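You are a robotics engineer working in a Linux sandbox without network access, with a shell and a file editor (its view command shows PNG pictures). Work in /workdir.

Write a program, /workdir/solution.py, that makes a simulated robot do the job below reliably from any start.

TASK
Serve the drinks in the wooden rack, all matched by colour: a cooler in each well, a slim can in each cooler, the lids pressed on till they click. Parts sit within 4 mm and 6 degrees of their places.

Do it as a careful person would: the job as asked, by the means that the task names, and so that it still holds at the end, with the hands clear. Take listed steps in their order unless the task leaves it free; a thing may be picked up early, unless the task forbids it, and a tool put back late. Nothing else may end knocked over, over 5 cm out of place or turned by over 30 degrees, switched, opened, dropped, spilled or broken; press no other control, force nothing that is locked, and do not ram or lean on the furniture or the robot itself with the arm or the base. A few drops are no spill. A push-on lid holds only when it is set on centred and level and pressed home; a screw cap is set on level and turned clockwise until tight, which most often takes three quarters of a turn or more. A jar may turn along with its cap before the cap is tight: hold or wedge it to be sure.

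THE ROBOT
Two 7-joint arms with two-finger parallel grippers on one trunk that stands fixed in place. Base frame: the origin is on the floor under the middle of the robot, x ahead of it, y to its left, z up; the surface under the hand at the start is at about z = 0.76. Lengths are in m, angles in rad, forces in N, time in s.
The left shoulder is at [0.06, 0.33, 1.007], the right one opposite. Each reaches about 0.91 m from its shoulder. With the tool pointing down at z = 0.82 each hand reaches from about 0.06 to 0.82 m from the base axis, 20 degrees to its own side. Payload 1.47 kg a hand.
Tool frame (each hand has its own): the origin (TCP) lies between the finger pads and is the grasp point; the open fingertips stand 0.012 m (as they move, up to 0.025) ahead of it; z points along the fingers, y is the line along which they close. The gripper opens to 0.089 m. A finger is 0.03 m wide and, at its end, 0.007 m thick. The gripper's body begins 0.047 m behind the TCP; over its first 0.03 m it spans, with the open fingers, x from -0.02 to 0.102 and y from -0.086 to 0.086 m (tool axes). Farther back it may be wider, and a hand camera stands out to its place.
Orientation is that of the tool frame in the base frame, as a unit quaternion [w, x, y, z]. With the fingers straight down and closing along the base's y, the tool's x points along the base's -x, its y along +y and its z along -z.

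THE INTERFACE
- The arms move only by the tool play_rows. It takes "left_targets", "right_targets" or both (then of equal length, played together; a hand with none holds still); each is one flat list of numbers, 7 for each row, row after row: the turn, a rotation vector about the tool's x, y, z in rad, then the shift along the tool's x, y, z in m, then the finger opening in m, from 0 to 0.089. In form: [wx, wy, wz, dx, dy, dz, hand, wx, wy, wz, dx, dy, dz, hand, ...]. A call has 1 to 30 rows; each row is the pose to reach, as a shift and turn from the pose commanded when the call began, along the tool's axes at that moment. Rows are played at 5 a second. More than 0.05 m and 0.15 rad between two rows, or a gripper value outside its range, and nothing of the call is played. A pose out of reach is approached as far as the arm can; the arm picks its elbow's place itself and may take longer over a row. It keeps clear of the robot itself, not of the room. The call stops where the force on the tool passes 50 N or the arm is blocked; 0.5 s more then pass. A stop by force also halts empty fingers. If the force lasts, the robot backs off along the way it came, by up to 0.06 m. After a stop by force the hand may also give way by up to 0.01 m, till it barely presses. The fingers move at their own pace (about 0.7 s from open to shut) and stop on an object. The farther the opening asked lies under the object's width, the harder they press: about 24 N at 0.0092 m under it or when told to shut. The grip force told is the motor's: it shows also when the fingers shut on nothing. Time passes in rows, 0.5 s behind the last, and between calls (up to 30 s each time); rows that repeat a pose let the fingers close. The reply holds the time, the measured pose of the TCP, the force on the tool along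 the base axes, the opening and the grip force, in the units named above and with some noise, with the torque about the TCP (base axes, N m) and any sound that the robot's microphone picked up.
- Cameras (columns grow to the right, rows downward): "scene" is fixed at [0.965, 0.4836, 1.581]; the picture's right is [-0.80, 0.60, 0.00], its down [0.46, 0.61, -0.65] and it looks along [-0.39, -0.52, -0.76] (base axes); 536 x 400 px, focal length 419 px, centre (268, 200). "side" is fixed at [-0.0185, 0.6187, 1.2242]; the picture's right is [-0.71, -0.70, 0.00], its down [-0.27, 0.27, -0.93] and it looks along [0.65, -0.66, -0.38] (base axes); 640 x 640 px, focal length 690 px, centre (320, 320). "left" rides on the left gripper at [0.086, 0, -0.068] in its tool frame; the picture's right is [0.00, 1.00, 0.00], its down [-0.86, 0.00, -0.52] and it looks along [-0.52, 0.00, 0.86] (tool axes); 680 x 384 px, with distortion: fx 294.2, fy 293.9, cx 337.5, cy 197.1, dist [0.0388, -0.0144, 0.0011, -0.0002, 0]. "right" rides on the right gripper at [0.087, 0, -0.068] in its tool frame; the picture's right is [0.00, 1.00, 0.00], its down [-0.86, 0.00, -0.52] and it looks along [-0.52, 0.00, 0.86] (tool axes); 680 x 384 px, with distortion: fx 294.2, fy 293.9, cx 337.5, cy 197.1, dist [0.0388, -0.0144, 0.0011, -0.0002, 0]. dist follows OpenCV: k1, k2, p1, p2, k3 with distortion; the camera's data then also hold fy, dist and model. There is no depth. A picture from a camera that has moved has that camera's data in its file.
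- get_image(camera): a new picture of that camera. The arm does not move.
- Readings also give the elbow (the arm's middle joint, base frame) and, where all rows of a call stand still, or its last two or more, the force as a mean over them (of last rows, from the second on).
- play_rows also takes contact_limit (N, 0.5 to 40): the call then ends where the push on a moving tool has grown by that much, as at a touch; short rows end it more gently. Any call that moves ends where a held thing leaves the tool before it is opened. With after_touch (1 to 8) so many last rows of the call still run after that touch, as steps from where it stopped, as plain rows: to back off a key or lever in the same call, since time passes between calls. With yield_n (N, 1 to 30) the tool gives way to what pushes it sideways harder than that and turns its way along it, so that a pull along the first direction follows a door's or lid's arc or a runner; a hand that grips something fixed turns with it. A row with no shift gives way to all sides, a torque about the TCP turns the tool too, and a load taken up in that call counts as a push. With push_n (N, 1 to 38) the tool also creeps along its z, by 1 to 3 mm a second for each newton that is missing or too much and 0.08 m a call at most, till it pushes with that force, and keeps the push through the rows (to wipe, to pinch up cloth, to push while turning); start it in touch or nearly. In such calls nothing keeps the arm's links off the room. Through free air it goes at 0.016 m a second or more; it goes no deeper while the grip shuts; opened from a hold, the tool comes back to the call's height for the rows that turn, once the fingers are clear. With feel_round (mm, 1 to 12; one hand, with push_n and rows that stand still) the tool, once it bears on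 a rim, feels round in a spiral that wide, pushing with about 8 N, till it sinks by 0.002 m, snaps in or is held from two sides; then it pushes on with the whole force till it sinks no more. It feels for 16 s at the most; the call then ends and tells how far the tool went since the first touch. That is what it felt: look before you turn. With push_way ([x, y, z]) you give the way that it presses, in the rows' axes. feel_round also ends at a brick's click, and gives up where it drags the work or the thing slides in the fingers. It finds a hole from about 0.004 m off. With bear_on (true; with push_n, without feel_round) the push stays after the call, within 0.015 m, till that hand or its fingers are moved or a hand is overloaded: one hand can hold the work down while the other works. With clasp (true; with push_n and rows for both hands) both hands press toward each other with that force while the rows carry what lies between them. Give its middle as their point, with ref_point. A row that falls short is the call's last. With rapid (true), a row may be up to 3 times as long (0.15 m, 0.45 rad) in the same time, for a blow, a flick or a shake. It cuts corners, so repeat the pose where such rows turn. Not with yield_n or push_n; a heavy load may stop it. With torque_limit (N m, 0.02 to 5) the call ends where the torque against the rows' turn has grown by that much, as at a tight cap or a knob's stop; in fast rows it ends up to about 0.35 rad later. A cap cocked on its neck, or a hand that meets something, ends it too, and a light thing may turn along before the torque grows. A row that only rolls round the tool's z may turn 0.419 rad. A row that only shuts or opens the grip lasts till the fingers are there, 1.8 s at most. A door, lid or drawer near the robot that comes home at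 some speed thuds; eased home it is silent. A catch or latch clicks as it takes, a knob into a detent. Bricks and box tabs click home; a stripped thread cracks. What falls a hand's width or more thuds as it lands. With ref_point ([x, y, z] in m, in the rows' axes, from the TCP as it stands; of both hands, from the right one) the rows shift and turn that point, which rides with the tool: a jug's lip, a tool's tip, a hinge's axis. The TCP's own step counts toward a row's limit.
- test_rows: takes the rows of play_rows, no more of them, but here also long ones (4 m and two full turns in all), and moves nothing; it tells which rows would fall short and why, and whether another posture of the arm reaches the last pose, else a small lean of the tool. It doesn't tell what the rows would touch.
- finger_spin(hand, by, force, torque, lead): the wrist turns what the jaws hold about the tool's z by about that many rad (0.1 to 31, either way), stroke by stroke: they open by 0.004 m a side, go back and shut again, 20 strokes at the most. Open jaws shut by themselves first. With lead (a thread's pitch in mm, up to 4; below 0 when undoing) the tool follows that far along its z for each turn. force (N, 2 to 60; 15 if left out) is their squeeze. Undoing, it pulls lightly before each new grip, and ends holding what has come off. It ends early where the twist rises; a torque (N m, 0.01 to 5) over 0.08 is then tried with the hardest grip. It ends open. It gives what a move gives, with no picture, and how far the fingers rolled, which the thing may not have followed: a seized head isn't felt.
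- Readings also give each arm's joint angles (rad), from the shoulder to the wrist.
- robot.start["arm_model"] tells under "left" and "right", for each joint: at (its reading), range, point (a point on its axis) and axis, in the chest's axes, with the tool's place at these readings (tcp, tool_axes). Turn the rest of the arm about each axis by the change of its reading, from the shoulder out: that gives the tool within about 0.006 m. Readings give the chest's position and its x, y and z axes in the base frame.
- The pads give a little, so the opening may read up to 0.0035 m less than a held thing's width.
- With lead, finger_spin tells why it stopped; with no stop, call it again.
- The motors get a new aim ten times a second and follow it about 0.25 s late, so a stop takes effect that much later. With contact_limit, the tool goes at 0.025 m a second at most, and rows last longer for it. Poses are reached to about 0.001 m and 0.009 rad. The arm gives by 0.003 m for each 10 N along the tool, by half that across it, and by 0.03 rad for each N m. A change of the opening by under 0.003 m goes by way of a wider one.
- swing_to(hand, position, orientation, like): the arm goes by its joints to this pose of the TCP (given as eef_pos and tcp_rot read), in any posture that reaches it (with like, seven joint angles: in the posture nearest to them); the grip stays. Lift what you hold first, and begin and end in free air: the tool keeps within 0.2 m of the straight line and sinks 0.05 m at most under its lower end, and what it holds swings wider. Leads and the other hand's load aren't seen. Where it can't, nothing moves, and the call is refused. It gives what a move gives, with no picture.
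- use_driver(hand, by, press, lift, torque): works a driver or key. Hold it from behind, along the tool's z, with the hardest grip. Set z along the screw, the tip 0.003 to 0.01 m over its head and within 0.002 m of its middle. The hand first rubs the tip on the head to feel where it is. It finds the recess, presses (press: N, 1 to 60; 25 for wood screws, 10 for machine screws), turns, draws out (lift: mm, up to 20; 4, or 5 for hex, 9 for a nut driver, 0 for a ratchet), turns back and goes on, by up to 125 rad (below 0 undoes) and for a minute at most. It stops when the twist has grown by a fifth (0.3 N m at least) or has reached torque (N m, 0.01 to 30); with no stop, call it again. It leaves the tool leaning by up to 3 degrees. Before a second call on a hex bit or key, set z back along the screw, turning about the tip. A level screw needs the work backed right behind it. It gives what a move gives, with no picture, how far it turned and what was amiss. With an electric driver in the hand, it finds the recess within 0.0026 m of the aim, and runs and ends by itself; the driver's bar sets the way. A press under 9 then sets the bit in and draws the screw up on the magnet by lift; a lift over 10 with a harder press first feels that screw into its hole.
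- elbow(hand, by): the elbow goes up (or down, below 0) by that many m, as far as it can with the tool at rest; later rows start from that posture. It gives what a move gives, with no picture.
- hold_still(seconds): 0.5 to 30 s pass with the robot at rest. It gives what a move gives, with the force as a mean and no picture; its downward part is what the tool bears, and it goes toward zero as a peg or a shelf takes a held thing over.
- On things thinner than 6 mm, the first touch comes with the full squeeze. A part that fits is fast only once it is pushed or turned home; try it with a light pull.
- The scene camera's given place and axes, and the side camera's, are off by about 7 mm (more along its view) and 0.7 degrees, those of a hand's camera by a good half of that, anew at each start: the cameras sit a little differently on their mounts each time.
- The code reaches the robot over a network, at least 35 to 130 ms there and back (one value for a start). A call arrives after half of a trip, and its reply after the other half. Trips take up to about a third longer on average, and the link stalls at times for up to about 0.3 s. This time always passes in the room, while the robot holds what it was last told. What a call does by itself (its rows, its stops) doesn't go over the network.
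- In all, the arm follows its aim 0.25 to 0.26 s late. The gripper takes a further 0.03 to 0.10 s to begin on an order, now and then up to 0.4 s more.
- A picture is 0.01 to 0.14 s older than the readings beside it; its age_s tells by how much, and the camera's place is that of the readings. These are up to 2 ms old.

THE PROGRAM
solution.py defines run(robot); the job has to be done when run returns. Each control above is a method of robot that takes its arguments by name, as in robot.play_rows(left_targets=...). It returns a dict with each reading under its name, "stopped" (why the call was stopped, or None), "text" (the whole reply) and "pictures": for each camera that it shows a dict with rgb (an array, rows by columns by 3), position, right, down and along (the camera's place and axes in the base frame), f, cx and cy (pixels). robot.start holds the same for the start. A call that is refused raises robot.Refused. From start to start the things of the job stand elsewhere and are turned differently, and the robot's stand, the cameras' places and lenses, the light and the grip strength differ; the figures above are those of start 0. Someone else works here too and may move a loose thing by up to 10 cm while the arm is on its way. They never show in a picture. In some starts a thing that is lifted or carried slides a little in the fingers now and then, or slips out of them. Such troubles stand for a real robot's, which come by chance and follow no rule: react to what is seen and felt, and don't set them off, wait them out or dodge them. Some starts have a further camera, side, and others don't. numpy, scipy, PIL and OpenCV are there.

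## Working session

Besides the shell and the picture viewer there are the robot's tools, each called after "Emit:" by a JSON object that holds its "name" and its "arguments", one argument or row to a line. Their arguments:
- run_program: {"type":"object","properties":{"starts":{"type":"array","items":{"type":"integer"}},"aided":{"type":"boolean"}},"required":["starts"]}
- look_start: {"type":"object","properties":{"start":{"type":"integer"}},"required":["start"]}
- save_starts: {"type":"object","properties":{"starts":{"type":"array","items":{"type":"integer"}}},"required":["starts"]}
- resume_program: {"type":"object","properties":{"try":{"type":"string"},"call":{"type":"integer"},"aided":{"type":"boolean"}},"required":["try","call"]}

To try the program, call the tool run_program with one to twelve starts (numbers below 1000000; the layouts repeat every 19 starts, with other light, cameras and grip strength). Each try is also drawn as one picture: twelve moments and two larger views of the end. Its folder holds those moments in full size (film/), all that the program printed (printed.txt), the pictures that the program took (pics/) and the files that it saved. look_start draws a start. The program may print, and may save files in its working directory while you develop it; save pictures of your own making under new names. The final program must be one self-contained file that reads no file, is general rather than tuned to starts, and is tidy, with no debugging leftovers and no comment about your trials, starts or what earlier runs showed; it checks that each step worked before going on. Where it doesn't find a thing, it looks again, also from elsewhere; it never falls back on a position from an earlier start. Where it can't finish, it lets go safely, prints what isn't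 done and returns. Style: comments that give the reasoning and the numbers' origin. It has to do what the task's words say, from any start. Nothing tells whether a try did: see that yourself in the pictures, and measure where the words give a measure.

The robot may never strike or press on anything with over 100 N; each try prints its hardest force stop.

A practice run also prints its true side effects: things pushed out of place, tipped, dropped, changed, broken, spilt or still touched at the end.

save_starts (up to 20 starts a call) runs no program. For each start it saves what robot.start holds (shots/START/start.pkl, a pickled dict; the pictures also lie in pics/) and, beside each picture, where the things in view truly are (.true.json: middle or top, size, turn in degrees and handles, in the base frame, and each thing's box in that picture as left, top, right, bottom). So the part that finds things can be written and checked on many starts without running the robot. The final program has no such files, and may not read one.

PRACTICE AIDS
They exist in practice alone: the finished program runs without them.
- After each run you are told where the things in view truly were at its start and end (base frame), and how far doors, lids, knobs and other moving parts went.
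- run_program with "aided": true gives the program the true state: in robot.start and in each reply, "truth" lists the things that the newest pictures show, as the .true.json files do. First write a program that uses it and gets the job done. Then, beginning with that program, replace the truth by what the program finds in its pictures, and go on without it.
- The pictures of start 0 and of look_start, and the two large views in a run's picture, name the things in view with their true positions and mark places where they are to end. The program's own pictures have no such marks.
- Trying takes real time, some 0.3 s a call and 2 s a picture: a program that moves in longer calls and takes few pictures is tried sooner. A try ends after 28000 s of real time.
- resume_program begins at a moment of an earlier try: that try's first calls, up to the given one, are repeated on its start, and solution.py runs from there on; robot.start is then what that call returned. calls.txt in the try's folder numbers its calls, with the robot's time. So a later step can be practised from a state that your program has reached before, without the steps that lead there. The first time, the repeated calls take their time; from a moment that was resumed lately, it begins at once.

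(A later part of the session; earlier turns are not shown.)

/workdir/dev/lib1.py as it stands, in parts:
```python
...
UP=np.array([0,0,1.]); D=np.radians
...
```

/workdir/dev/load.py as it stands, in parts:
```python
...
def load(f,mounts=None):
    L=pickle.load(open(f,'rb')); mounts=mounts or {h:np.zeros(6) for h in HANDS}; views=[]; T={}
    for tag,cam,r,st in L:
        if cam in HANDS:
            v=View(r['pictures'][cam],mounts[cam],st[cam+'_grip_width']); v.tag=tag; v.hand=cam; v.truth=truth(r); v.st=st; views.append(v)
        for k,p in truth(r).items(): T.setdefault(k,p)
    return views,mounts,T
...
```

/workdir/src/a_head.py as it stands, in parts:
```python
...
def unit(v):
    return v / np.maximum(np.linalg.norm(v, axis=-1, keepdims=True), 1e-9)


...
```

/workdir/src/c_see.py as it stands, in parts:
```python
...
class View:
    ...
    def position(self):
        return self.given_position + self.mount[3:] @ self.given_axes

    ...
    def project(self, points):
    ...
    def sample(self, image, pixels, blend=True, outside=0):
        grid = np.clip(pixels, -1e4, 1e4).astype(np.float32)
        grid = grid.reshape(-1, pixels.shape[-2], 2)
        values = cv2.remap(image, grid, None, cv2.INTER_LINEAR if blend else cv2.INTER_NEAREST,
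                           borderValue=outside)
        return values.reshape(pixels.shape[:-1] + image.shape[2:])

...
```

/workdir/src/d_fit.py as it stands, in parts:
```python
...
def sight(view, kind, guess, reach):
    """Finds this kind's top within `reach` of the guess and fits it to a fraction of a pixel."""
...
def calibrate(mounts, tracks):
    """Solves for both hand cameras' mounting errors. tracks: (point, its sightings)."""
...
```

```bash
cd /workdir; cat src/c_see.py src/d_fit.py
```

```text
# ---------------------------------------------------------------- pictures

def colour_labels(rgb):
    """Per pixel: an index into COLOURS, GREY, DARK or OTHER."""
    hue, saturation, value = cv2.split(cv2.cvtColor(rgb / np.float32(255), cv2.COLOR_RGB2HSV))
    labels = np.full(hue.shape, OTHER, np.uint8)
    labels[saturation < 0.42] = GREY
    # Wood and tiles have hues of 20 to 30 degrees, between red and yellow. Yellow in deep
    # shade comes close to that, but is fully saturated.
    labels[((hue < 16) | (hue > 335)) & (saturation > 0.5)] = 0
    labels[(hue < 68) & (((hue > 34) & (saturation > 0.55)) | ((hue > 28) & (saturation > 0.94)))] = 1
    labels[(hue > 78) & (hue < 170) & (saturation > 0.3)] = 2
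    labels[(hue > 195) & (hue < 270) & (saturation > 0.27)] = 3
    labels[value < 0.05] = DARK
    return labels


GREY, DARK, OTHER, UNSEEN = 4, 5, 6, 7


class View:
    """One picture. `mount` is the camera's error (turn, shift), shared by all its pictures."""

    def __init__(self, picture, mount, opening=None):
        self.mount = mount
        self.given_position = np.array(picture["position"], float)
        axes = np.array([picture["right"], picture["down"], picture["along"]], float)
        self.given_axes = Rotation.from_matrix(axes).as_matrix()
        self.focal = np.array([picture["f"], picture.get("fy", picture["f"])])
        self.middle = np.array([picture["cx"], picture["cy"]])
        self.dist = np.array(picture.get("dist", np.zeros(5)), float)
        self.rgb = np.asarray(picture["rgb"])
        self.soft = cv2.GaussianBlur(self.rgb.astype(np.float32), (0, 0), 0.6)
        # The square root lifts the hand's shadow without blowing up the grain as a log would.
        self.tone = 16 * np.sqrt(self.soft + 4)
        self.labels = colour_labels(cv2.GaussianBlur(self.rgb.astype(np.float32), (0, 0), 0.9))
        self.usable = np.zeros(self.labels.shape, np.uint8)
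        self.usable[3:-2, 2:-2] = 1
        if opening is not None:
            self.hide_fingers(opening)

    @property
    def axes(self):
        return turn(self.mount[:3]) @ self.given_axes

    @property
    def position(self):
        return self.given_position + self.mount[3:] @ self.given_axes

    def tool_pose(self):
        """The hand's pose at the picture's time; the camera looks 31.2 degrees off the fingers."""
        s, c = 0.5180, 0.8554
        rotation = self.given_axes.T @ np.array([[0, 1, 0], [-c, 0, -s], [-s, 0, c]])
        return self.given_position - rotation @ CAMERA, rotation

    def hide(self, points, margin=4):
        """Takes the convex hull of these points out of use."""
        hull = cv2.convexHull(np.clip(self.project(points), -2000, 2000).astype(np.int32))
        cv2.fillConvexPoly(self.usable, hull, 0)
        cv2.polylines(self.usable, [hull], True, 0, 2 * margin)

    def hide_fingers(self, opening):
        position, rotation = self.tool_pose()
        outline = finger_outline(opening)
        root = (opening / 2 - 0.002, outline[4, 1])
        for part in (np.vstack([outline[:4], root]), np.vstack([outline[3:], root])):
            for side in (-1, 1):
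                corners = [(x, side * y, z) for x in (-0.016, 0.016) for y, z in part]
                self.hide(position + np.array(corners) @ rotation.T, margin=6)

    def project(self, points):
        local = (points - self.position) @ self.axes.T
        depth = np.maximum(local[..., 2], 1e-3)
        x, y = local[..., 0] / depth, local[..., 1] / depth
        k1, k2, p1, p2, k3 = self.dist
        r2 = np.minimum(x * x + y * y, 2.2)      # the lens model folds back past the corners
        gain = 1 + r2 * (k1 + r2 * (k2 + r2 * k3))
        u = x * gain + 2 * p1 * x * y + p2 * (r2 + 2 * x * x)
        v = y * gain + p1 * (r2 + 2 * y * y) + 2 * p2 * x * y
        return np.stack([u, v], axis=-1) * self.focal + self.middle

    def directions(self, pixels):
        """Rays through pixels, in the camera's own axes."""
        flat = ((pixels - self.middle) / self.focal).reshape(-1, 1, 2)
        flat = cv2.undistortPoints(flat, np.eye(3), self.dist).reshape(-1, 2)
        return np.column_stack([flat, np.ones(len(flat))])

    def sample(self, image, pixels, blend=True, outside=0):
        grid = np.clip(pixels, -1e4, 1e4).astype(np.float32)
        grid = grid.reshape(-1, pixels.shape[-2], 2)
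        values = cv2.remap(image, grid, None, cv2.INTER_LINEAR if blend else cv2.INTER_NEAREST,
                           borderValue=outside)
        return values.reshape(pixels.shape[:-1] + image.shape[2:])

    def labels_at(self, points):
        pixels = self.project(points)
        labels = self.sample(self.labels, pixels, False, UNSEEN)
        return np.where(self.sample(self.usable, pixels, False) > 0, labels, UNSEEN)

    def pixel_size(self, point):
        return max((point - self.position) @ self.axes[2], 0.03) / self.focal[0]


def ground_grid(low, high, step):
    x, y = np.meshgrid(np.arange(low[0], high[0], step), np.arange(low[1], high[1], step),
                       indexing="ij")
    return np.stack([x, y, np.zeros_like(x)], axis=-1)


def circle_scores(view, grid, z, radii):
    """For each cell: how much of a level circle round it runs along edges (1 = all of it)."""
    step = grid[1, 0, 0] - grid[0, 0, 0]
    pixels = view.project(grid + z * UP)
    coarse = step / view.pixel_size(at_height(view.position, z))
    tone = cv2.GaussianBlur(view.tone, (0, 0), 0.4 * coarse) if coarse > 1.5 else view.tone
    plan = view.sample(tone, pixels)
    seen = cv2.erode(view.sample(view.usable, pixels, False), np.ones((3, 3))).astype(np.float32)
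    gx = cv2.Sobel(plan, cv2.CV_32F, 0, 1, scale=1 / 8)
    gy = cv2.Sobel(plan, cv2.CV_32F, 1, 0, scale=1 / 8)
    xx, yy, xy = (gx * gx).sum(-1), (gy * gy).sum(-1), (gx * gy).sum(-1)
    weight = seen / (xx + yy + 6.0 ** 2)         # all edges well above the grain count alike
    span = np.arange(-int(radii[0] / step) - 2, int(radii[0] / step) + 3) * step
    dx, dy = np.meshgrid(span, span, indexing="ij")
    ring = sum(np.exp(-0.5 * ((np.hypot(dx, dy) - r) / (0.45 * step)) ** 2) for r in radii)
    ring = (ring / ring.sum()).astype(np.float32)
    angle = 2 * np.arctan2(dy, dx)
    return (cv2.filter2D((xx - yy) * weight, -1, ring * np.cos(angle).astype(np.float32))
            + cv2.filter2D(2 * xy * weight, -1, ring * np.sin(angle).astype(np.float32)))


# ---------------------------------------------------------------- circles

@dataclass
class Sighting:
    """A circle as one picture shows it: where the ray to its middle meets the assumed level."""
    view: View
    centre: np.ndarray
    scale: float        # seen size over true size; above 1 it stands higher than assumed
    support: float      # the share of the circle that has an edge on it

    def __post_init__(self):
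        self.ray = self.view.axes @ (self.centre - self.view.position)

    def centre_at(self, z):
        ray = self.ray @ self.view.axes
        return self.view.position + ray * (z - self.view.position[2]) / ray[2]

    def height_by_size(self):
        eye = self.view.position[2]
        return eye - (eye - self.centre[2]) / self.scale


def line_offsets(view, points, normals, reach, width=0.0):
    """Seeks an edge across each point, or with a width a bright line: (offset, strength)."""
    steps = np.linspace(-1, 1, 13) * reach
    size = view.pixel_size(points.mean(axis=0))
    lines = points[:, None] + steps[None, :, None] * normals[:, None]
    half = max(0.85 * width, 1.7 * size if width else 0.6 * size) * normals[:, None]
    inner, on, outer = (view.sample(view.soft, view.project(lines + k * half)) for k in (-1, 0, 1))
    if width:
        response = (on - (inner + outer) / 2).max(axis=-1)
        contrast = 2 * np.minimum((on - inner).max(axis=-1), (on - outer).max(axis=-1))
    else:
        response = contrast = np.linalg.norm(outer - inner, axis=-1)
    peak = (response[:, 1:-1] >= response[:, :-2]) & (response[:, 1:-1] > response[:, 2:])
    best = 1 + np.argmax(response[:, 1:-1] * peak * np.exp(-(steps[1:-1] / reach) ** 2), axis=1)
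    rows = np.arange(len(points))
    before, top, after = (response[rows, best + k] for k in (-1, 0, 1))
    shift = 0.5 * (before - after) / np.minimum(before - 2 * top + after, -1e-6)
    seen = view.sample(view.usable, view.project(lines), False).all(axis=1)
    # Grain grows with the root of the brightness.
    strength = 8 * contrast[rows, best] / np.sqrt(on[rows, best].mean(axis=-1) + 10)
    return (steps[best] + np.clip(shift, -1, 1) * (steps[1] - steps[0]),
            strength * (seen & peak[rows, best - 1]))


def sight(view, kind, guess, reach):
    """Finds this kind's top within `reach` of the guess and fits it to a fraction of a pixel."""
    shape = SHAPES[kind]
    if (guess - view.position) @ view.axes[2] < 0.04:
        return None
    size = view.pixel_size(guess)
    step = max(0.001, size)
    span = shape.radius + reach + 5 * step
    grid = ground_grid(guess[:2] - span, guess[:2] + span, step)
    scores = circle_scores(view, grid, guess[2], shape.edges)
    scores[np.linalg.norm(grid[..., :2] - guess[:2], axis=-1) > reach + step] = -1
    cell = np.unravel_index(scores.argmax(), scores.shape)
    if scores[cell] < 0.25:
        return None
    centre, true_radius = grid[cell] + guess[2] * UP, shape.edges[0] - shape.wall / 2
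    radius = true_radius
    normals = level(np.linspace(0, 2 * np.pi, 120, endpoint=False))
    design = np.column_stack([normals[:, :2], np.ones(len(normals))])
    for window in (max(2.5 * size, 0.002), 2.5 * size, 2 * size, 2 * size):
        offset, strength = line_offsets(view, centre + radius * normals, normals, window, shape.wall)
        trust = np.clip((strength - 2.5) / 8, 0, 1)
        change = np.zeros(3)
        for tolerance in (2.0, 1.0, 0.5, 0.4):
            miss = (offset - design @ change) / size
            weight = trust / (1 + (miss / tolerance) ** 2) ** 2
            # The damping holds the size where only an arc shows.
            change = np.linalg.solve(design.T @ (design * weight[:, None]) + np.diag([0.1, 0.1, 2]),
                                     design.T @ (weight * offset) - [0, 0, 2 * (radius - true_radius)])
        centre = centre + [change[0], change[1], 0]
        radius += change[2]
    return Sighting(view, centre, radius / true_radius, np.mean((strength > 4) & (np.abs(miss) < 0.9)))


def ray_misses(sighting, point):
    """By how many pixels a point lies off the sighting's ray."""
    view = sighting.view
    local = view.axes @ (point - view.position)
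    return (local[:2] / local[2] - sighting.ray[:2] / sighting.ray[2]) * view.focal


def triangulate(sightings, guess, height_spread):
    def misses(point):
        return np.concatenate([ray_misses(s, point) * s.support ** 2 for s in sightings]
                              + [[0.3 * (point[2] - guess[2]) / height_spread]])
    return least_squares(misses, guess, loss="cauchy", f_scale=0.7, x_scale=0.001).x


def calibrate(mounts, tracks):
    """Solves for both hand cameras' mounting errors. tracks: (point, its sightings)."""
    spread = np.tile([0.007] * 3 + [0.004] * 3, 2)       # as the cameras are specified
    seen = [(i, s) for i, (_, sightings) in enumerate(tracks) for s in sightings]
    index = np.array([i for i, _ in seen])
    hand = np.array([int(s.view.mount is mounts[HANDS[1]]) for _, s in seen])
    given_axes = np.array([s.view.given_axes for _, s in seen])
    given_position = np.array([s.view.given_position for _, s in seen])
    flat = np.array([s.ray[:2] / s.ray[2] for _, s in seen])
    weight = np.array([s.view.focal * s.support ** 2 for _, s in seen])

    def misses(values):
        errors, points = values[:12].reshape(2, 6)[hand], values[12:].reshape(-1, 3)[index]
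        local = np.einsum("nij,nj->ni", given_axes, points - given_position) - errors[:, 3:]
        local = Rotation.from_rotvec(errors[:, :3]).apply(local)
        return np.concatenate([((local[:, :2] / local[:, 2:] - flat) * weight).ravel(),
                               0.2 * values[:12] / spread])

    values = np.concatenate([mounts[h] for h in HANDS] + [point for point, _ in tracks])
    for tolerance in (2.0, 0.3):
        values = least_squares(misses, values, loss="cauchy", f_scale=tolerance, x_scale=0.001).x
    for k, name in enumerate(HANDS):
        mounts[name][:] = values[6 * k:6 * k + 6]
    return values[12:].reshape(-1, 3), np.median(np.abs(misses(values)[:-12]))
```

```bash
cd /workdir; cat dev/lib1.py dev/load.py dev/t1.py dev/t2.py dev/mont.py dev/lg.sh
```

```text
import numpy as np, pickle
from scipy.spatial.transform import Rotation as Rot
np.set_printoptions(precision=2, suppress=True, linewidth=200)
UP=np.array([0,0,1.]); D=np.radians
def tool_rot(az, tilt):
    out=np.array([np.cos(az),np.sin(az),0.])
    z=np.sin(tilt)*out-np.cos(tilt)*UP; x=np.cos(tilt)*out+np.sin(tilt)*UP
    return np.column_stack([x,np.cross(z,x),z])
class Bot:
    def __init__(s,robot):
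        s.r=robot; s.last=robot.start; s.grip={h:0.089 for h in('left','right')}; s.log=[]; s.f=open('log.txt','w')
        s.cmd={h:s.pose(h) for h in s.grip}
    def say(s,*a): print(*a,file=s.f,flush=True)
    def pose(s,h):
        q=s.last[h+'_tcp_rot']
        return np.array(s.last[h+'_eef_pos']),Rot.from_quat([q[1],q[2],q[3],q[0]]).as_matrix()
    def move(s,h,p,R=None,g=None,step=0.04,turn=0.13,hold=0,tag='',**kw):
        if g is not None: s.grip[h]=g
        p=np.array(p,float)
        R=s.cmd[h][1] if R is None else R
        while True:
            p0,R0=s.cmd[h]
            w=Rot.from_matrix(R0.T@R).as_rotvec(); d=R0.T@(p-p0)
            n=max(1,int(np.ceil(max(np.linalg.norm(d)/step,np.linalg.norm(w)/turn))))
            ks=(list(range(1,n+1))+[n]*hold)
            rows=[list(w*k/n)+list(d*k/n)+[s.grip[h]] for k in ks[:30]]
            r=s.last=s.r.play_rows(**{h+'_targets':[float(v) for row in rows for v in row]},**kw)
            k=ks[:30][-1]/n
            s.cmd[h]=(p0+R0@d*k,R0@Rot.from_rotvec(w*k).as_matrix())
            pm,Rm=s.pose(h)
            extra=[l for l in r['text'].split('\n') if not l.startswith(('left_','right_','chest','time_s')) and 'allow a turn' not in l]
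            s.say(tag,'t',r['time_s'],'p',pm*1000,'e',(pm-s.cmd[h][0])*1000,'w',Rot.from_matrix(Rm@s.cmd[h][1].T).as_rotvec()*1000,'F',r[h+'_force'],'M',r[h+'_moment'],'g',r[h+'_grip_width'],r[h+'_finger_force'],r['stopped'] or '',extra or '')
            if r['stopped'] or 'push_n' in kw or 'yield_n' in kw: s.cmd[h]=(pm,Rm)
            if len(ks)<=30 or r['stopped']: return r
    def pic(s,cam,tag=''):
        r=s.r.get_image(camera=cam)
        s.log.append((tag,cam,r,{k:v for k,v in s.last.items() if k not in('pictures',)}))
        return r
    def truth(s,r,name):
        return [t for t in r['truth'] if t['name']==name]
    def save(s): pickle.dump(s.log,open('log.pkl','wb'))
import pickle, glob, sys, time, numpy as np
np.set_printoptions(precision=2, suppress=True, linewidth=200)
exec(''.join(open(f).read() for f in sorted(glob.glob('/workdir/src/[a-y]_*.py'))),globals())
def load(f,mounts=None):
    L=pickle.load(open(f,'rb')); mounts=mounts or {h:np.zeros(6) for h in HANDS}; views=[]; T={}
    for tag,cam,r,st in L:
        if cam in HANDS:
            v=View(r['pictures'][cam],mounts[cam],st[cam+'_grip_width']); v.tag=tag; v.hand=cam; v.truth=truth(r); v.st=st; views.append(v)
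        for k,p in truth(r).items(): T.setdefault(k,p)
    return views,mounts,T
def truth(r):
    T={}
    for t in r.get('truth',[]):
        if 'foot_top_z' not in t: continue
        n=t['name'].split();p=np.r_[t['centre'][:2],t['foot_top_z'][1]]
        if n[0]=='slim': T['can',n[1]]=p
        elif n[-1] in('cooler','lid'): T[n[-1],n[0]]=p
        elif n[-1]=='rack':
            Rz=turn([0,0,np.radians(t['yaw']+90)])
            for c,o in dict(red=(-1,1),green=(1,1),blue=(1,-1),yellow=(-1,-1)).items(): T['well',c]=p+Rz@np.r_[o,0]*0.048
    return T
from load import *
views,mounts,T=load('runs/004_start32/log.pkl')
grid=ground_grid((0.3,-0.6),(1.0,0.7),0.002)
t=time.time();out=[]
for kind,sh in SHAPES.items():
    z=(TABLE if kind=='well' else 0.763)+sh.height
    S=np.array([cv2.dilate(circle_scores(v,grid,z,sh.edges),np.ones((3,3))) for v in views])
    V=np.maximum(S-0.3,0).sum(0)
    pk=np.argwhere((V==ndimage.maximum_filter(V,15))&(V>0.3)); pk=sorted(pk,key=lambda p:-V[tuple(p)])[:8]
    print(kind)
    for p in pk:
        xy=grid[tuple(p)][:2]; k=min(T,key=lambda k:np.linalg.norm(T[k][:2]-xy))
        print('  ',xy*1000,V[tuple(p)].round(2),k,(np.linalg.norm(T[k][:2]-xy)*1000).round(1),np.sort(S[:,p[0],p[1]])[::-1][:7])
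print(time.time()-t)
v=views[5];pal=np.array([[255,0,0],[255,255,0],[0,255,0],[0,0,255],[160,160,160],[0,0,0],[90,60,30]],np.uint8)
cv2.imwrite('dev/a.png',np.vstack([np.hstack([np.where(v.usable[...,None]>0,v.rgb,v.rgb//2+100),pal[v.labels]]) for v in (views[5],views[11])])[...,::-1])
from load import *
prof={k:[] for k in SHAPES}
rr=np.arange(0.016,0.043,0.00025)
for f in sorted(glob.glob('runs/004*/log.pkl')):
    views,mounts,T=load(f)
    P=dict(T)
    for reach in (0.010,0.003):
        tracks=[]
        for k,p in P.items():
            S=[s for s in (sight(v,k[0],p,reach) for v in views) if s and s.support>0.8]
            tracks.append((p,S))
        pts,med=calibrate(mounts,tracks); P=dict(zip(P,pts))
    print(f,'med',round(med,3),sum(len(t[1]) for t in tracks),{h:m*1000 for h,m in mounts.items()})
    for kind in SHAPES:
        ks=[k for k in T if k[0]==kind]
        E=np.array([(P[k]-T[k])*1000 for k in ks]); ss=[(s,P[k]) for k,t in zip(P,tracks) if k in ks for s in t[1]]
        print('  ',kind,'mean',E.mean(0),'sd',E.std(0),'scale',np.median([s.scale for s,p in ss]).round(4),'px',np.percentile([np.linalg.norm(ray_misses(s,p)) for s,p in ss],[50,90]))
        for s,p in ss:
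            v=s.view;n=level(np.linspace(0,6.283,64));L=s.centre+rr[None,:,None]*n[:,None];h=0.0004*n[:,None]
            g=np.linalg.norm(v.sample(v.tone,v.project(L+h))-v.sample(v.tone,v.project(L-h)),axis=-1)
            prof[kind].append(np.median(g,0))
for k in prof:
    m=np.mean(prof[k],0);print(k,[(round(float(rr[i])*1000,2),round(float(m[i]),1)) for i in range(1,len(m)-1) if m[i]>m[i-1] and m[i]>=m[i+1] and m[i]>3.4])
import pickle, sys, numpy as np, cv2
L=pickle.load(open(sys.argv[1],'rb'))
ims=[r['pictures'][cam]['rgb'] for tag,cam,r,st in L][int(sys.argv[2]):int(sys.argv[3])]
while len(ims)%2: ims.append(ims[0]*0)
W=np.vstack([np.hstack(ims[i:i+2]) for i in range(0,len(ims),2)])
cv2.imwrite('dev/a.png',W[...,::-1])
sed -e "s/stopped in row \([0-9]*\) ([a-z]* hand): the force on the tool changed by as much as was asked; the commanded pose now lies on the row's line, as far along as the tool got/TOUCH\1/g" -e "s/'size': \[[^]]*\], //g" $1 | cut -c1-${2:-260}
```

View /workdir/start0/pics/000_scene.png

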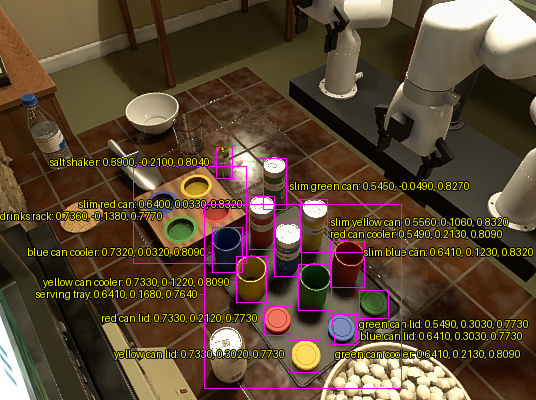

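View /workdir/dev/a.png

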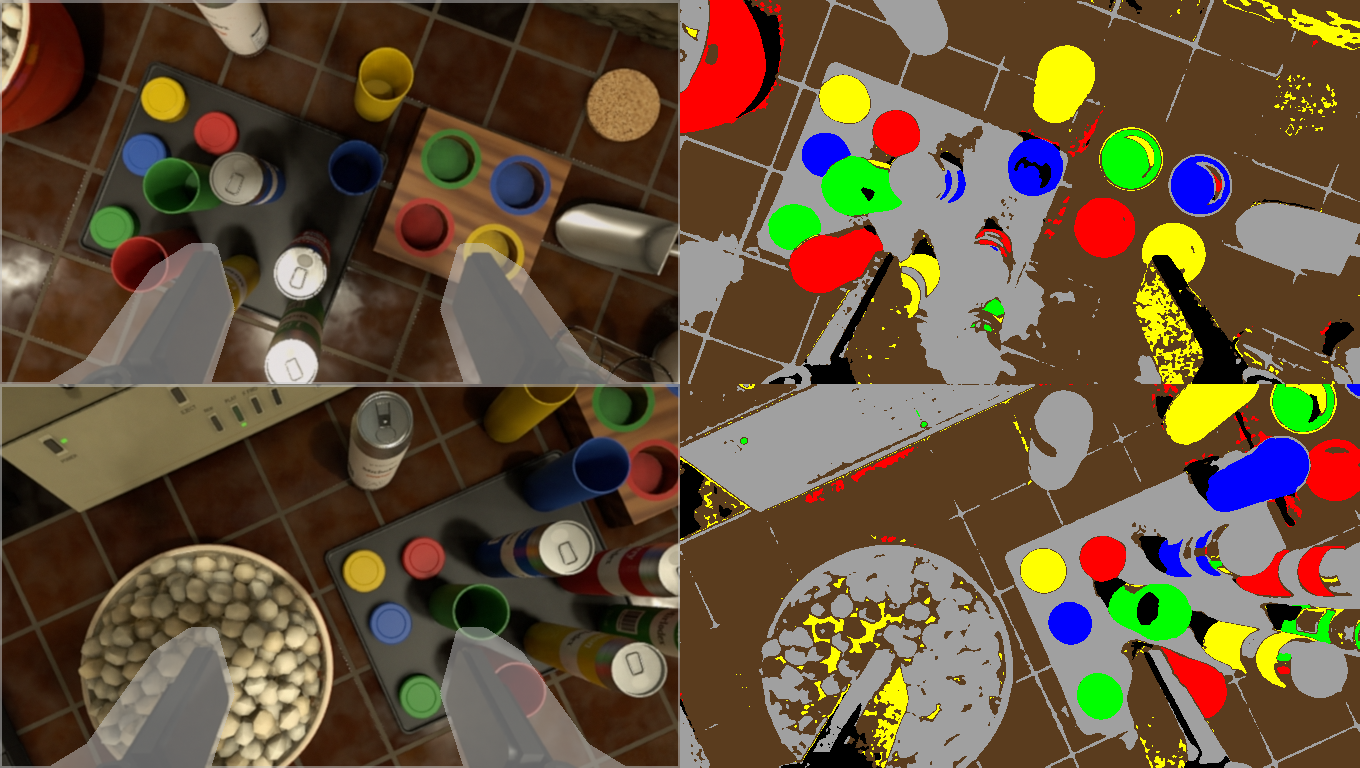

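```bash
cd /workdir; cat dev/geom.py | head -80; cat dev/kin0.py; cat dev/summ.py; cat solution.py | tail -40
```

```text
import pickle, numpy as np, cv2
from scipy.spatial.transform import Rotation as Rot
L=pickle.load(open('runs/003_start3/log.pkl','rb'))
def proj(c,P):
    R=np.array([c['right'],c['down'],c['along']]);Q=(P-c['position'])@R.T
    x,y=Q[:,0]/Q[:,2],Q[:,1]/Q[:,2]
    if 'dist' in c:
        k1,k2,p1,p2,k3=c['dist'];r2=x*x+y*y;g=1+k1*r2+k2*r2*r2
        x,y=x*g+2*p1*x*y+p2*(r2+2*x*x),y*g+p1*(r2+2*y*y)+2*p2*x*y
    return np.c_[c['f']*x+c['cx'],c.get('fy',c['f'])*y+c['cy']]
outs=[]
for tag,cam,r,st in L:
    if cam!='right' or tag not in('roll0_0.089','roll0_0.07','roll0_0.0','roll90_0.089','roll90_0.0'): continue
    c=r['pictures'][cam];q=st['left_tcp_rot'];R=Rot.from_quat([q[1],q[2],q[3],q[0]]).as_matrix();p=np.array(st['left_eef_pos'])
    s=0.0004
    a=np.arange(-0.13,0.13,s);z=np.arange(0.04,-0.2,-s)
    A,Z=np.meshgrid(a,z)
    P=np.stack([A*0,A,Z],-1) if 'roll0' in tag else np.stack([A,A*0,Z],-1)
    uv=proj(c,P.reshape(-1,3)@R.T+p).reshape(*A.shape,2).astype(np.float32)
    im=cv2.remap(((c['rgb']/255.)**0.6*255).astype(np.uint8),uv[...,0],uv[...,1],cv2.INTER_CUBIC)
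    for v in np.arange(-0.12,0.121,0.02):
        u=int((v+0.13)/s);cv2.line(im,(u,0),(u,999),(0,255,255) if abs(v)<1e-6 else (0,140,140),1);cv2.putText(im,f'{v*1000:.0f}',(u+2,12),0,0.4,(255,255,0))
    for v in np.arange(-0.18,0.04,0.02):
        u=int((0.04-v)/s);cv2.line(im,(0,u),(999,u),(0,255,255) if abs(v)<1e-6 else (0,140,140),1);cv2.putText(im,f'{v*1000:.0f}',(0,u-2),0,0.4,(255,255,0))
    print(tag,(c['position']-p)@R, st['left_grip_width'])
    outs.append(im)
W=np.vstack([np.hstack([outs[0],outs[1]]),np.hstack([outs[2],outs[3]])])
cv2.imwrite('dev/a.png',W[...,::-1])
import pickle, numpy as np
from scipy.spatial.transform import Rotation as Rot
np.set_printoptions(precision=4, suppress=True)
for s in (0,1,7):
  st=pickle.load(open(f'shots/{s}/start.pkl','rb'))
  for h in ('left','right'):
    m=st['arm_model'][h]
    at=np.array(m['at']);P=np.array(m['point']);A=np.array(m['axis'])
    # zero configuration
    R=np.eye(3);t=np.zeros(3);Ps=[];As=[]
    for i in range(7):
        Ps.append(R@P[i]+t);As.append(R@A[i])
        r=Rot.from_rotvec(-at[i]*A[i]/np.linalg.norm(A[i])).as_matrix()
        t=t+R@(P[i]-r@P[i]);R=R@r
    print(s,h);print(np.c_[Ps,As]);print(R@np.array(m['tcp'])+t, (R@np.array(m['tool_axes']).T).T.ravel())
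import pickle, json, glob
for s in range(19):
    st=pickle.load(open(f'shots/{s}/start.pkl','rb'))
    T={}
    for f in glob.glob(f'shots/{s}/pics/*.true.json'):
        for t in json.load(open(f))['things']: T[t['name']]=t
    print('==',s,list(st['pictures']), st['left_eef_pos'], st['right_eef_pos'], st['chest position'], st['pictures']['scene']['position'])
    print('  ','; '.join(f"{n.replace('slim ','').replace('can cooler','C').replace('can lid','L')} {t['centre'][0]:.3f},{t['centre'][1]:.3f}"+(f" sz{t['size']} y{t['yaw']} z{t['foot_top_z']}" if not ('can' in n) else '') for n,t in sorted(T.items())))
    print('  sizes', set((n.split()[-1],tuple(t['size']),tuple(t['foot_top_z'])) for n,t in T.items() if 'can' in n))
    def pic(s,cam,tag=''):
        r=s.r.get_image(camera=cam)
        s.log.append((tag,cam,r,{k:v for k,v in s.last.items() if k not in('pictures',)}))
        return r
    def truth(s,r,name):
        return [t for t in r['truth'] if t['name']==name]
    def save(s): pickle.dump(s.log,open('log.pkl','wb'))
def run(robot):
    b=Bot(robot); 
    b.move('right',[0.42,-0.36,1.12],tool_rot(0.2,0.2))
    h='left'
    q=Rot.from_matrix(tool_rot(0,0.3)).as_quat()
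    b.last=robot.swing_to(hand=h,position=[0.48,0.35,1.1],orientation=[float(q[i]) for i in (3,0,1,2)],like=[0,-0.4,0,2.2,0,0.9,0]); b.cmd[h]=b.pose(h); b.say(b.last['text'])
    R=tool_rot(D(-45),D(20))
    b.move(h,[0.655,0.295,0.92],R,0.076,hold=2); b.pic(h,'hover lid')
    b.move(h,[0.655,0.295,0.80],step=0.02)
    b.move(h,[0.655,0.295,0.792],step=0.003,hold=2,contact_limit=5); b.pic(h,'at lid')
    b.move(h,b.cmd[h][0],g=0.045,tag='close'); b.pic(h,'held lid')
    b.move(h,[0.655,0.295,0.97],step=0.02)
    R=tool_rot(D(-33),D(20))
    W=np.array([0.696,-0.082,0]); 
    b.move(h,W+[-0.06,0.04,0.98],R,hold=2); b.pic(h,'look can')
    z0=0.913+0.027
    for off in (0.004,0.002,0.0):
        b.move(h,W+[off,0,z0+0.012],hold=1)
        b.move(h,W+[off,0,z0+0.003],step=0.005,hold=1)
        r=b.move(h,W+[off,0,z0-0.02],step=0.001,contact_limit=3,tag=f'lid{off}')
        r=b.pic(h,'lid touch'); b.say(b.truth(r,'blue can lid'))
    for lim in (6,10,15):
        r=b.move(h,b.cmd[h][0]-[0,0,0.015],step=0.001,contact_limit=lim,tag=f'press{lim}')
        r=b.pic(h,'lid press'); b.say(b.truth(r,'blue can lid'))
    b.move(h,b.cmd[h][0],g=0.08,tag='open'); b.move(h,b.cmd[h][0]+[0,0,0.06],hold=2); r=b.pic(h,'placed lid'); b.say(b.truth(r,'slim red can'),b.truth(r,'blue can lid'))
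    b.move(h,b.cmd[h][0],g=0.0,tag='shut')
    low=0.0243*R[:,2]-0.015*R[:,0]
    b.move(h,W+[0,0,0.93]-low)
    for lim in (5,15,25,35):
        r=b.move(h,b.cmd[h][0]-[0,0,0.028],step=0.001,contact_limit=lim,tag=f'push{lim}')
        r=b.pic('scene','lid press'); b.say(b.truth(r,'blue can lid'))
    b.move(h,b.cmd[h][0]+[0,0,0.06],g=0.089,hold=2); r=b.pic(h,'pressed lid'); b.say(b.truth(r,'slim red can'),b.truth(r,'blue can lid'))
    b.save()
```

```bash
cd /workdir; cat > dev/layouts.py <<'E'
import pickle, json, glob, numpy as np
def layout(s):
    T={}
    for f in glob.glob(f'/workdir/shots/{s}/pics/*.true.json'):
        for t in json.load(open(f))['things']: T[t['name']]=t
    return T
if __name__=='__main__':
    for s in range(19):
        T=layout(s)
        def g(n): return '%3.0f,%4.0f'%(T[n]['centre'][0]*1000,T[n]['centre'][1]*1000) if n in T else '   ?    '
        print('%2d'%s,'R',g('drinks rack') if 'drinks rack' in T else [k for k in T if 'rack' in k],'|',' '.join(g(f'{c} can cooler') for c in ('red','yellow','green','blue')),'|',' '.join(g(f'slim {c} can') for c in ('red','yellow','green','blue')),'|',' '.join(g(f'{c} can lid') for c in ('red','yellow','green','blue')))
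    print(set(k for s in range(19) for k in layout(s)))
    print(layout(0)['slim red can'])
E
python3 dev/layouts.py; python3 dev/kin0.py | head -9; python3 - <<'E'
import pickle
st=pickle.load(open('/workdir/shots/0/start.pkl','rb'))
print(st.keys()); print(st['arm_model']['left']); print(st['arm_model']['right']['range'])
E
```

```text
 0 R 736,-138 | 549, 213 733, 122 641, 213 732,  32 | 640,  33 556, 106 545, -49 641, 123 | 733, 212 733, 302 549, 303 641, 303
 1 R 745,-130 | 563, 205 747, 115 655, 205 747,  25 | 590, -57 563, 115 563,  25 655, 115 | 747, 205 747, 295 563, 295 655, 295
 2 R 735,-188 | 535, 157 847,  43 627, 157 720,  22 | 625, -23 534,  67 533, -22 626,  67 | 719, 156 720, 246 536, 247 628, 247
 3 R 739,-232 | 540, 116 721,  21 632, 114 887,  12 | 627, -66 537,  26 535, -64 629,  24 | 724, 111 726, 201 542, 206 634, 204
 4 R 734, -23 | 557, 317 742, 229 649, 318 743, 139 | 651, 138 558, 227 546, 124 650, 228 | 741, 319 740, 409 556, 407 648, 408
 5 R 755,-188 | 546, 167 730,  76 638, 166 846,  12 | 677, -20 540,  93 546, -13 638,  76 | 730, 166 730, 256 546, 257 638, 256
 6 R 742,-235 | 563, 105 863,   0 644, 105 747, -75 | 655, -75 563,  15 563, -75 655,  15 | 733, 122 747, 195 563, 195 644, 195
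 7 R 728,-188 | 563, 155 747,  65 655, 155 874, -17 | 655, -25 582,  61 545, -39 655,  65 | 747, 155 747, 245 563, 245 655, 245
 8 R 745,-230 | 546, 109 733,  25 638, 112 736, -65 | 644, -68 549,  19 557,-157 641,  22 | 732, 120 727, 205 543, 199 635, 202
 9 R 745,-180 | 563, 155 747,  65 646, 153 747, -25 | 655, -25 563,  65 563, -25 655,  65 | 747, 155 747, 245 534, 329 655, 245
10 R 755,-237 | 540, 108 723,  16 632, 107 722, -74 | 630, -73 539,  18 539,-141 647,  17 | 724, 106 734, 186 531, 186 633, 197
11 R 742,-186 | 563, 155 747,  65 655, 155 858,  -6 | 655, -25 563,  65 563, -25 648,  73 | 747, 155 747, 245 579, 253 655, 245
12 R 745,-180 | 574, 143 747,  65 655, 155 859, -13 | 655, -25 563,  65 563, -25 664,  57 | 747, 155 747, 245 582, 251 672, 247
13 R 745,-182 | 552, 163 843, -15 644, 162 733, -20 | 615,  -4 550,  73 531, -27 678,  84 | 719, 171 737, 250 553, 253 658, 248
14 R 749,-184 | 549, 168 731,  74 641, 166 881, -15 | 667, -29 547,  78 577,-101 639,  76 | 733, 164 734, 254 551, 258 661, 255
15 R 745,-130 | 563, 278 747, 115 655, 205 747,  25 | 655,  25 578, 141 562,  43 655, 115 | 747, 205 747, 295 541, 430 655, 295
16 R 743,-184 | 549, 162 733,  72 641, 162 733, -18 | 641, -18 541,  58 556, -25 641,  72 | 733, 162 733, 252 549, 252 641, 252
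17 R 745,-130 | 563, 205 747, 115 655, 205 877,  25 | 655,  25 563, 115 545,  14 655, 115 | 747, 205 747, 295 552, 299 655, 295
18 R 745,-130 | 548, 214 863,  43 640, 214 733,  34 | 641,  34 549, 124 549,  34 619, 111 | 732, 214 732, 304 555, 286 640, 304
{'red can cooler', 'red can lid', 'salt shaker', 'slim yellow can', 'drinks rack', 'green can cooler', 'slim red can', 'slim green can', 'yellow can lid', 'green can lid', 'blue can lid', 'slim blue can', 'yellow can cooler', 'serving tray', 'blue can cooler', 'tumbler', 'popcorn bowl'}
{'name': 'slim red can', 'centre': [0.64, 0.033, 0.832], 'size': [0.053, 0.053, 0.134], 'yaw': -110.0, 'tilt': 0, 'foot_top_z': [0.765, 0.899], 'box': [208, 245, 238, 354]}
0 left
[[ 0.06    0.33    0.      0.      0.     -1.    ]
 [ 0.06    0.33    0.     -0.      1.      0.    ]
 [ 0.06    0.33    0.293   0.0001 -0.     -1.    ]
 [ 0.1125  0.33    0.293  -0.0001  1.      0.    ]
 [ 0.0351  0.33    0.6356 -0.      0.0001 -1.    ]
 [ 0.0351  0.33    0.6356 -0.0001  1.      0.0001]
 [-0.0409  0.33    0.7326 -0.0001  0.     -1.    ]]
[-0.0408  0.33    0.8824] [-1.     -0.0001  0.0001  0.0001 -1.     -0.      0.0001 -0.      1.    ]
dict_keys(['stopped', 'text', 'time_s', 'left_eef_pos', 'left_tcp_rot', 'left_force', 'left_moment', 'left_grip_width', 'left_finger_force', 'left_joint angles', 'left_elbow', 'right_eef_pos', 'right_tcp_rot', 'right_force', 'right_moment', 'right_grip_width', 'right_finger_force', 'right_joint angles', 'right_elbow', 'chest position', 'chest axes', 'pictures', 'arm_model'])
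{'at': [0.67823, -0.30788, -0.26407, 2.16386, -0.08273, 1.27653, -2.69165], 'range': [[-3.05433, 3.05433], [-2.02458, 2.05949], [-3.05433, 3.05433], [-0.05236, 3.15905], [-3.05433, 3.05433], [-1.65806, 3.10669], [-3.05433, 3.05433]], 'point': [[0.06, 0.33, 0.0], [0.06, 0.33, 0.0], [-0.0091, 0.3857, 0.2792], [0.0371, 0.3661, 0.2946], [0.3552, 0.2195, 0.2691], [0.3552, 0.2195, 0.2691], [0.4236, 0.1865, 0.1721]], 'axis': [[0.0, 0.0, -1.0], [0.6274, 0.7787, 0.0], [0.236, -0.1902, -0.953], [0.4119, 0.9078, -0.0791], [-0.8617, 0.4163, 0.2901], [0.435, 0.9004, 0.0], [0.0001, -0.0001, 1.0]], 'slides': [False, False, False, False, False, False, False], 'tcp': [0.4236, 0.1865, 0.0223], 'tool_axes': [[-1.0, 0.0001, 0.0001], [0.0001, 1.0, 0.0001], [-0.0001, 0.0001, -1.0]]}
[[-3.05433, 3.05433], [-2.02458, 2.05949], [-3.05433, 3.05433], [-0.05236, 3.15905], [-3.05433, 3.05433], [-1.65806, 3.10669], [-3.05433, 3.05433]]
```

```bash
cd /workdir; python3 - <<'E'
import pickle, numpy as np, cv2
ims=[]
for f in ('runs/005_start1/log.pkl','runs/007_start1/log.pkl'):
    L=pickle.load(open(f,'rb'))
    print([(i,t,c) for i,(t,c,r,s) in enumerate(L)])
    for t,c,r,s in L:
        if t.startswith(('held','look','hover')) and c!='scene':
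            im=r['pictures'][c]['rgb'][:,120:560].copy(); im=((im/255.)**0.6*255).astype(np.uint8); cv2.putText(im,t,(5,15),0,0.5,(255,255,255)); ims.append(im)
ims=ims[:9]
while len(ims)%3: ims.append(ims[0]*0)
cv2.imwrite('dev/a.png',np.vstack([np.hstack(ims[i:i+3]) for i in range(0,len(ims),3)])[...,::-1])
E
```

```text
[(0, 'rack', 'right'), (1, 'hover cooler', 'right'), (2, 'at cooler', 'right'), (3, 'held cooler', 'right'), (4, 'look well', 'right'), (5, 'placed cooler', 'right'), (6, 'hover can', 'right'), (7, 'at can', 'right'), (8, 'held can', 'right'), (9, 'look cooler', 'right'), (10, 'placed can', 'right'), (11, '', 'scene'), (12, '', 'side')]
[(0, 'hover lid', 'left'), (1, 'at lid', 'left'), (2, 'held lid', 'left'), (3, 'look can', 'left'), (4, 'lid touch', 'left'), (5, 'lid touch', 'left'), (6, 'lid touch', 'left'), (7, 'lid press', 'left'), (8, 'lid press', 'left'), (9, 'lid press', 'left'), (10, 'placed lid', 'left'), (11, 'lid press', 'scene'), (12, 'lid press', 'scene'), (13, 'lid press', 'scene'), (14, 'lid press', 'scene'), (15, 'pressed lid', 'left')]
```

View /workdir/dev/a.png

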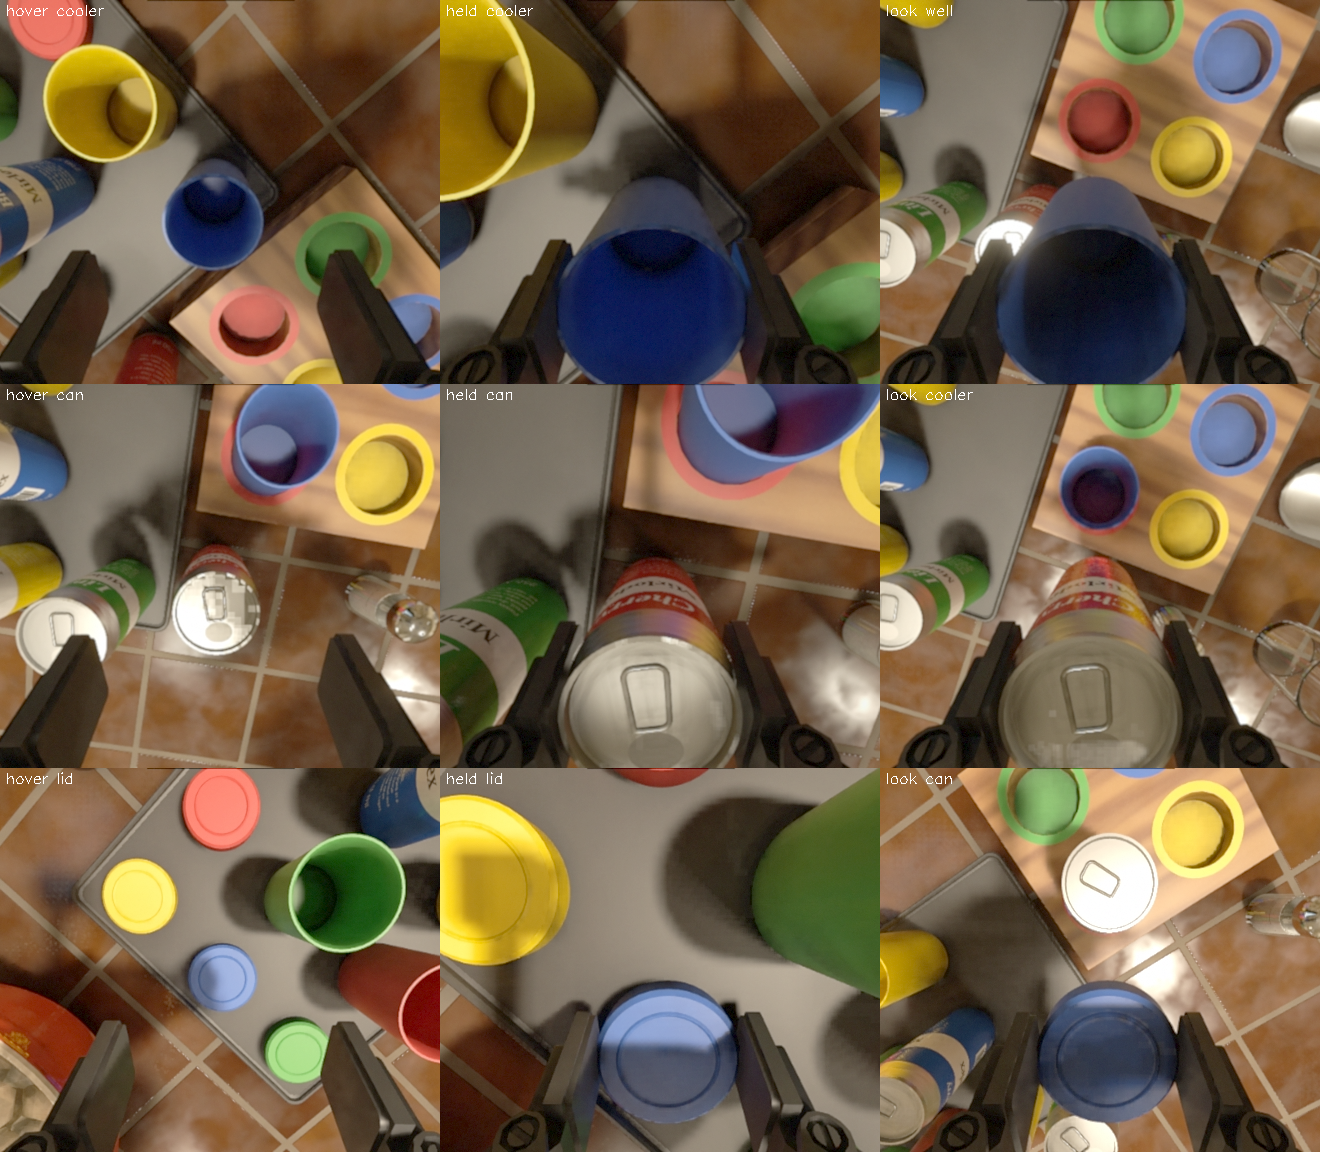

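```bash
cd /workdir; cat > dev/t3.py <<'E'
from load import *
import itertools
def stereo_points(a, b, focal=230.0, size=480):
    base = b.position - a.position
    length = np.linalg.norm(base)
    right = base / length
    along = unit(-UP + right * right[2])
    axes = np.array([right, np.cross(along, right), along])
    depth = a.position[2] - TABLE
    least = int(focal * length / (depth + 0.03))
    count = 16 * int(np.ceil((focal * length / (depth - 0.19) - least) / 16))
    middle = np.array([size / 2 + least + count, size / 2])
    u, v = np.meshgrid(np.arange(size + least + count), np.arange(size))
    rays = np.stack([(u - middle[0]) / focal, (v - middle[1]) / focal, np.ones(u.shape)], -1) @ axes
    images, masks = [], []
    for view in (a, b):
        pixels = view.project(view.position + rays)
        masks.append(view.sample(view.usable, pixels, False))
        images.append(np.clip(view.sample(view.tone, pixels), 0, 255).astype(np.uint8))
    matcher = cv2.StereoSGBM_create(least, count, 5, P1=600, P2=2400, disp12MaxDiff=1, uniquenessRatio=12,
                                    speckleWindowSize=80, speckleRange=1, preFilterCap=31)
    shift = matcher.compute(*images) / 16
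    masks = [cv2.erode(m, np.ones((7, 7))) for m in masks]
    good = (shift > least) & (masks[0] > 0) & (masks[1][v, np.clip(u - shift, 0, None).astype(int)] > 0)
    return a.position + rays[good] * (focal * length / shift[good])[:, None]
outs=[]
for f in sorted(glob.glob('runs/004*/log.pkl')):
    views,mounts,T=load(f)
    P=dict(T)
    for reach in (0.010,):
        tracks=[(p,[s for s in (sight(v,k[0],p,reach) for v in views) if s and s.support>0.8]) for k,p in P.items()]
        pts,med=calibrate(mounts,tracks); P=dict(zip(P,pts))
    t=time.time()
    pairs=[(a,b) for a,b in itertools.combinations(views,2) if 0.045<np.linalg.norm(a.position-b.position)<0.16 and abs(unit(a.position-b.position)[2])<0.5]
    low=np.array([0.25,-0.6,0.735]);step=np.array([0.005,0.005,0.01]);n=(170,260,22)
    votes=np.zeros(n,np.uint8)
    for a,b in pairs:
        c=np.floor((stereo_points(a,b)-low)/step).astype(int); c=c[((c>=0)&(c<n)).all(1)]
        hit=np.zeros(n,bool);hit[tuple(c.T)]=1; votes+=hit
    print(len(pairs),time.time()-t)
    row=[]
    for k in (2,3):
        H=((votes>=k)*np.arange(1,n[2]+1)).max(2)
        im=cv2.applyColorMap((H*11).astype(np.uint8),cv2.COLORMAP_TURBO); im[H==0]=0
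        row.append(cv2.resize(im[::-1,::-1],None,fx=2,fy=2,interpolation=0))
    outs.append(np.hstack(row))
cv2.imwrite('dev/a.png',np.vstack(outs))
E
python3 dev/t3.py
```

```text
19 2.509932041168213
18 2.1394996643066406
19 2.578784227371216
19 2.0869839191436768
```

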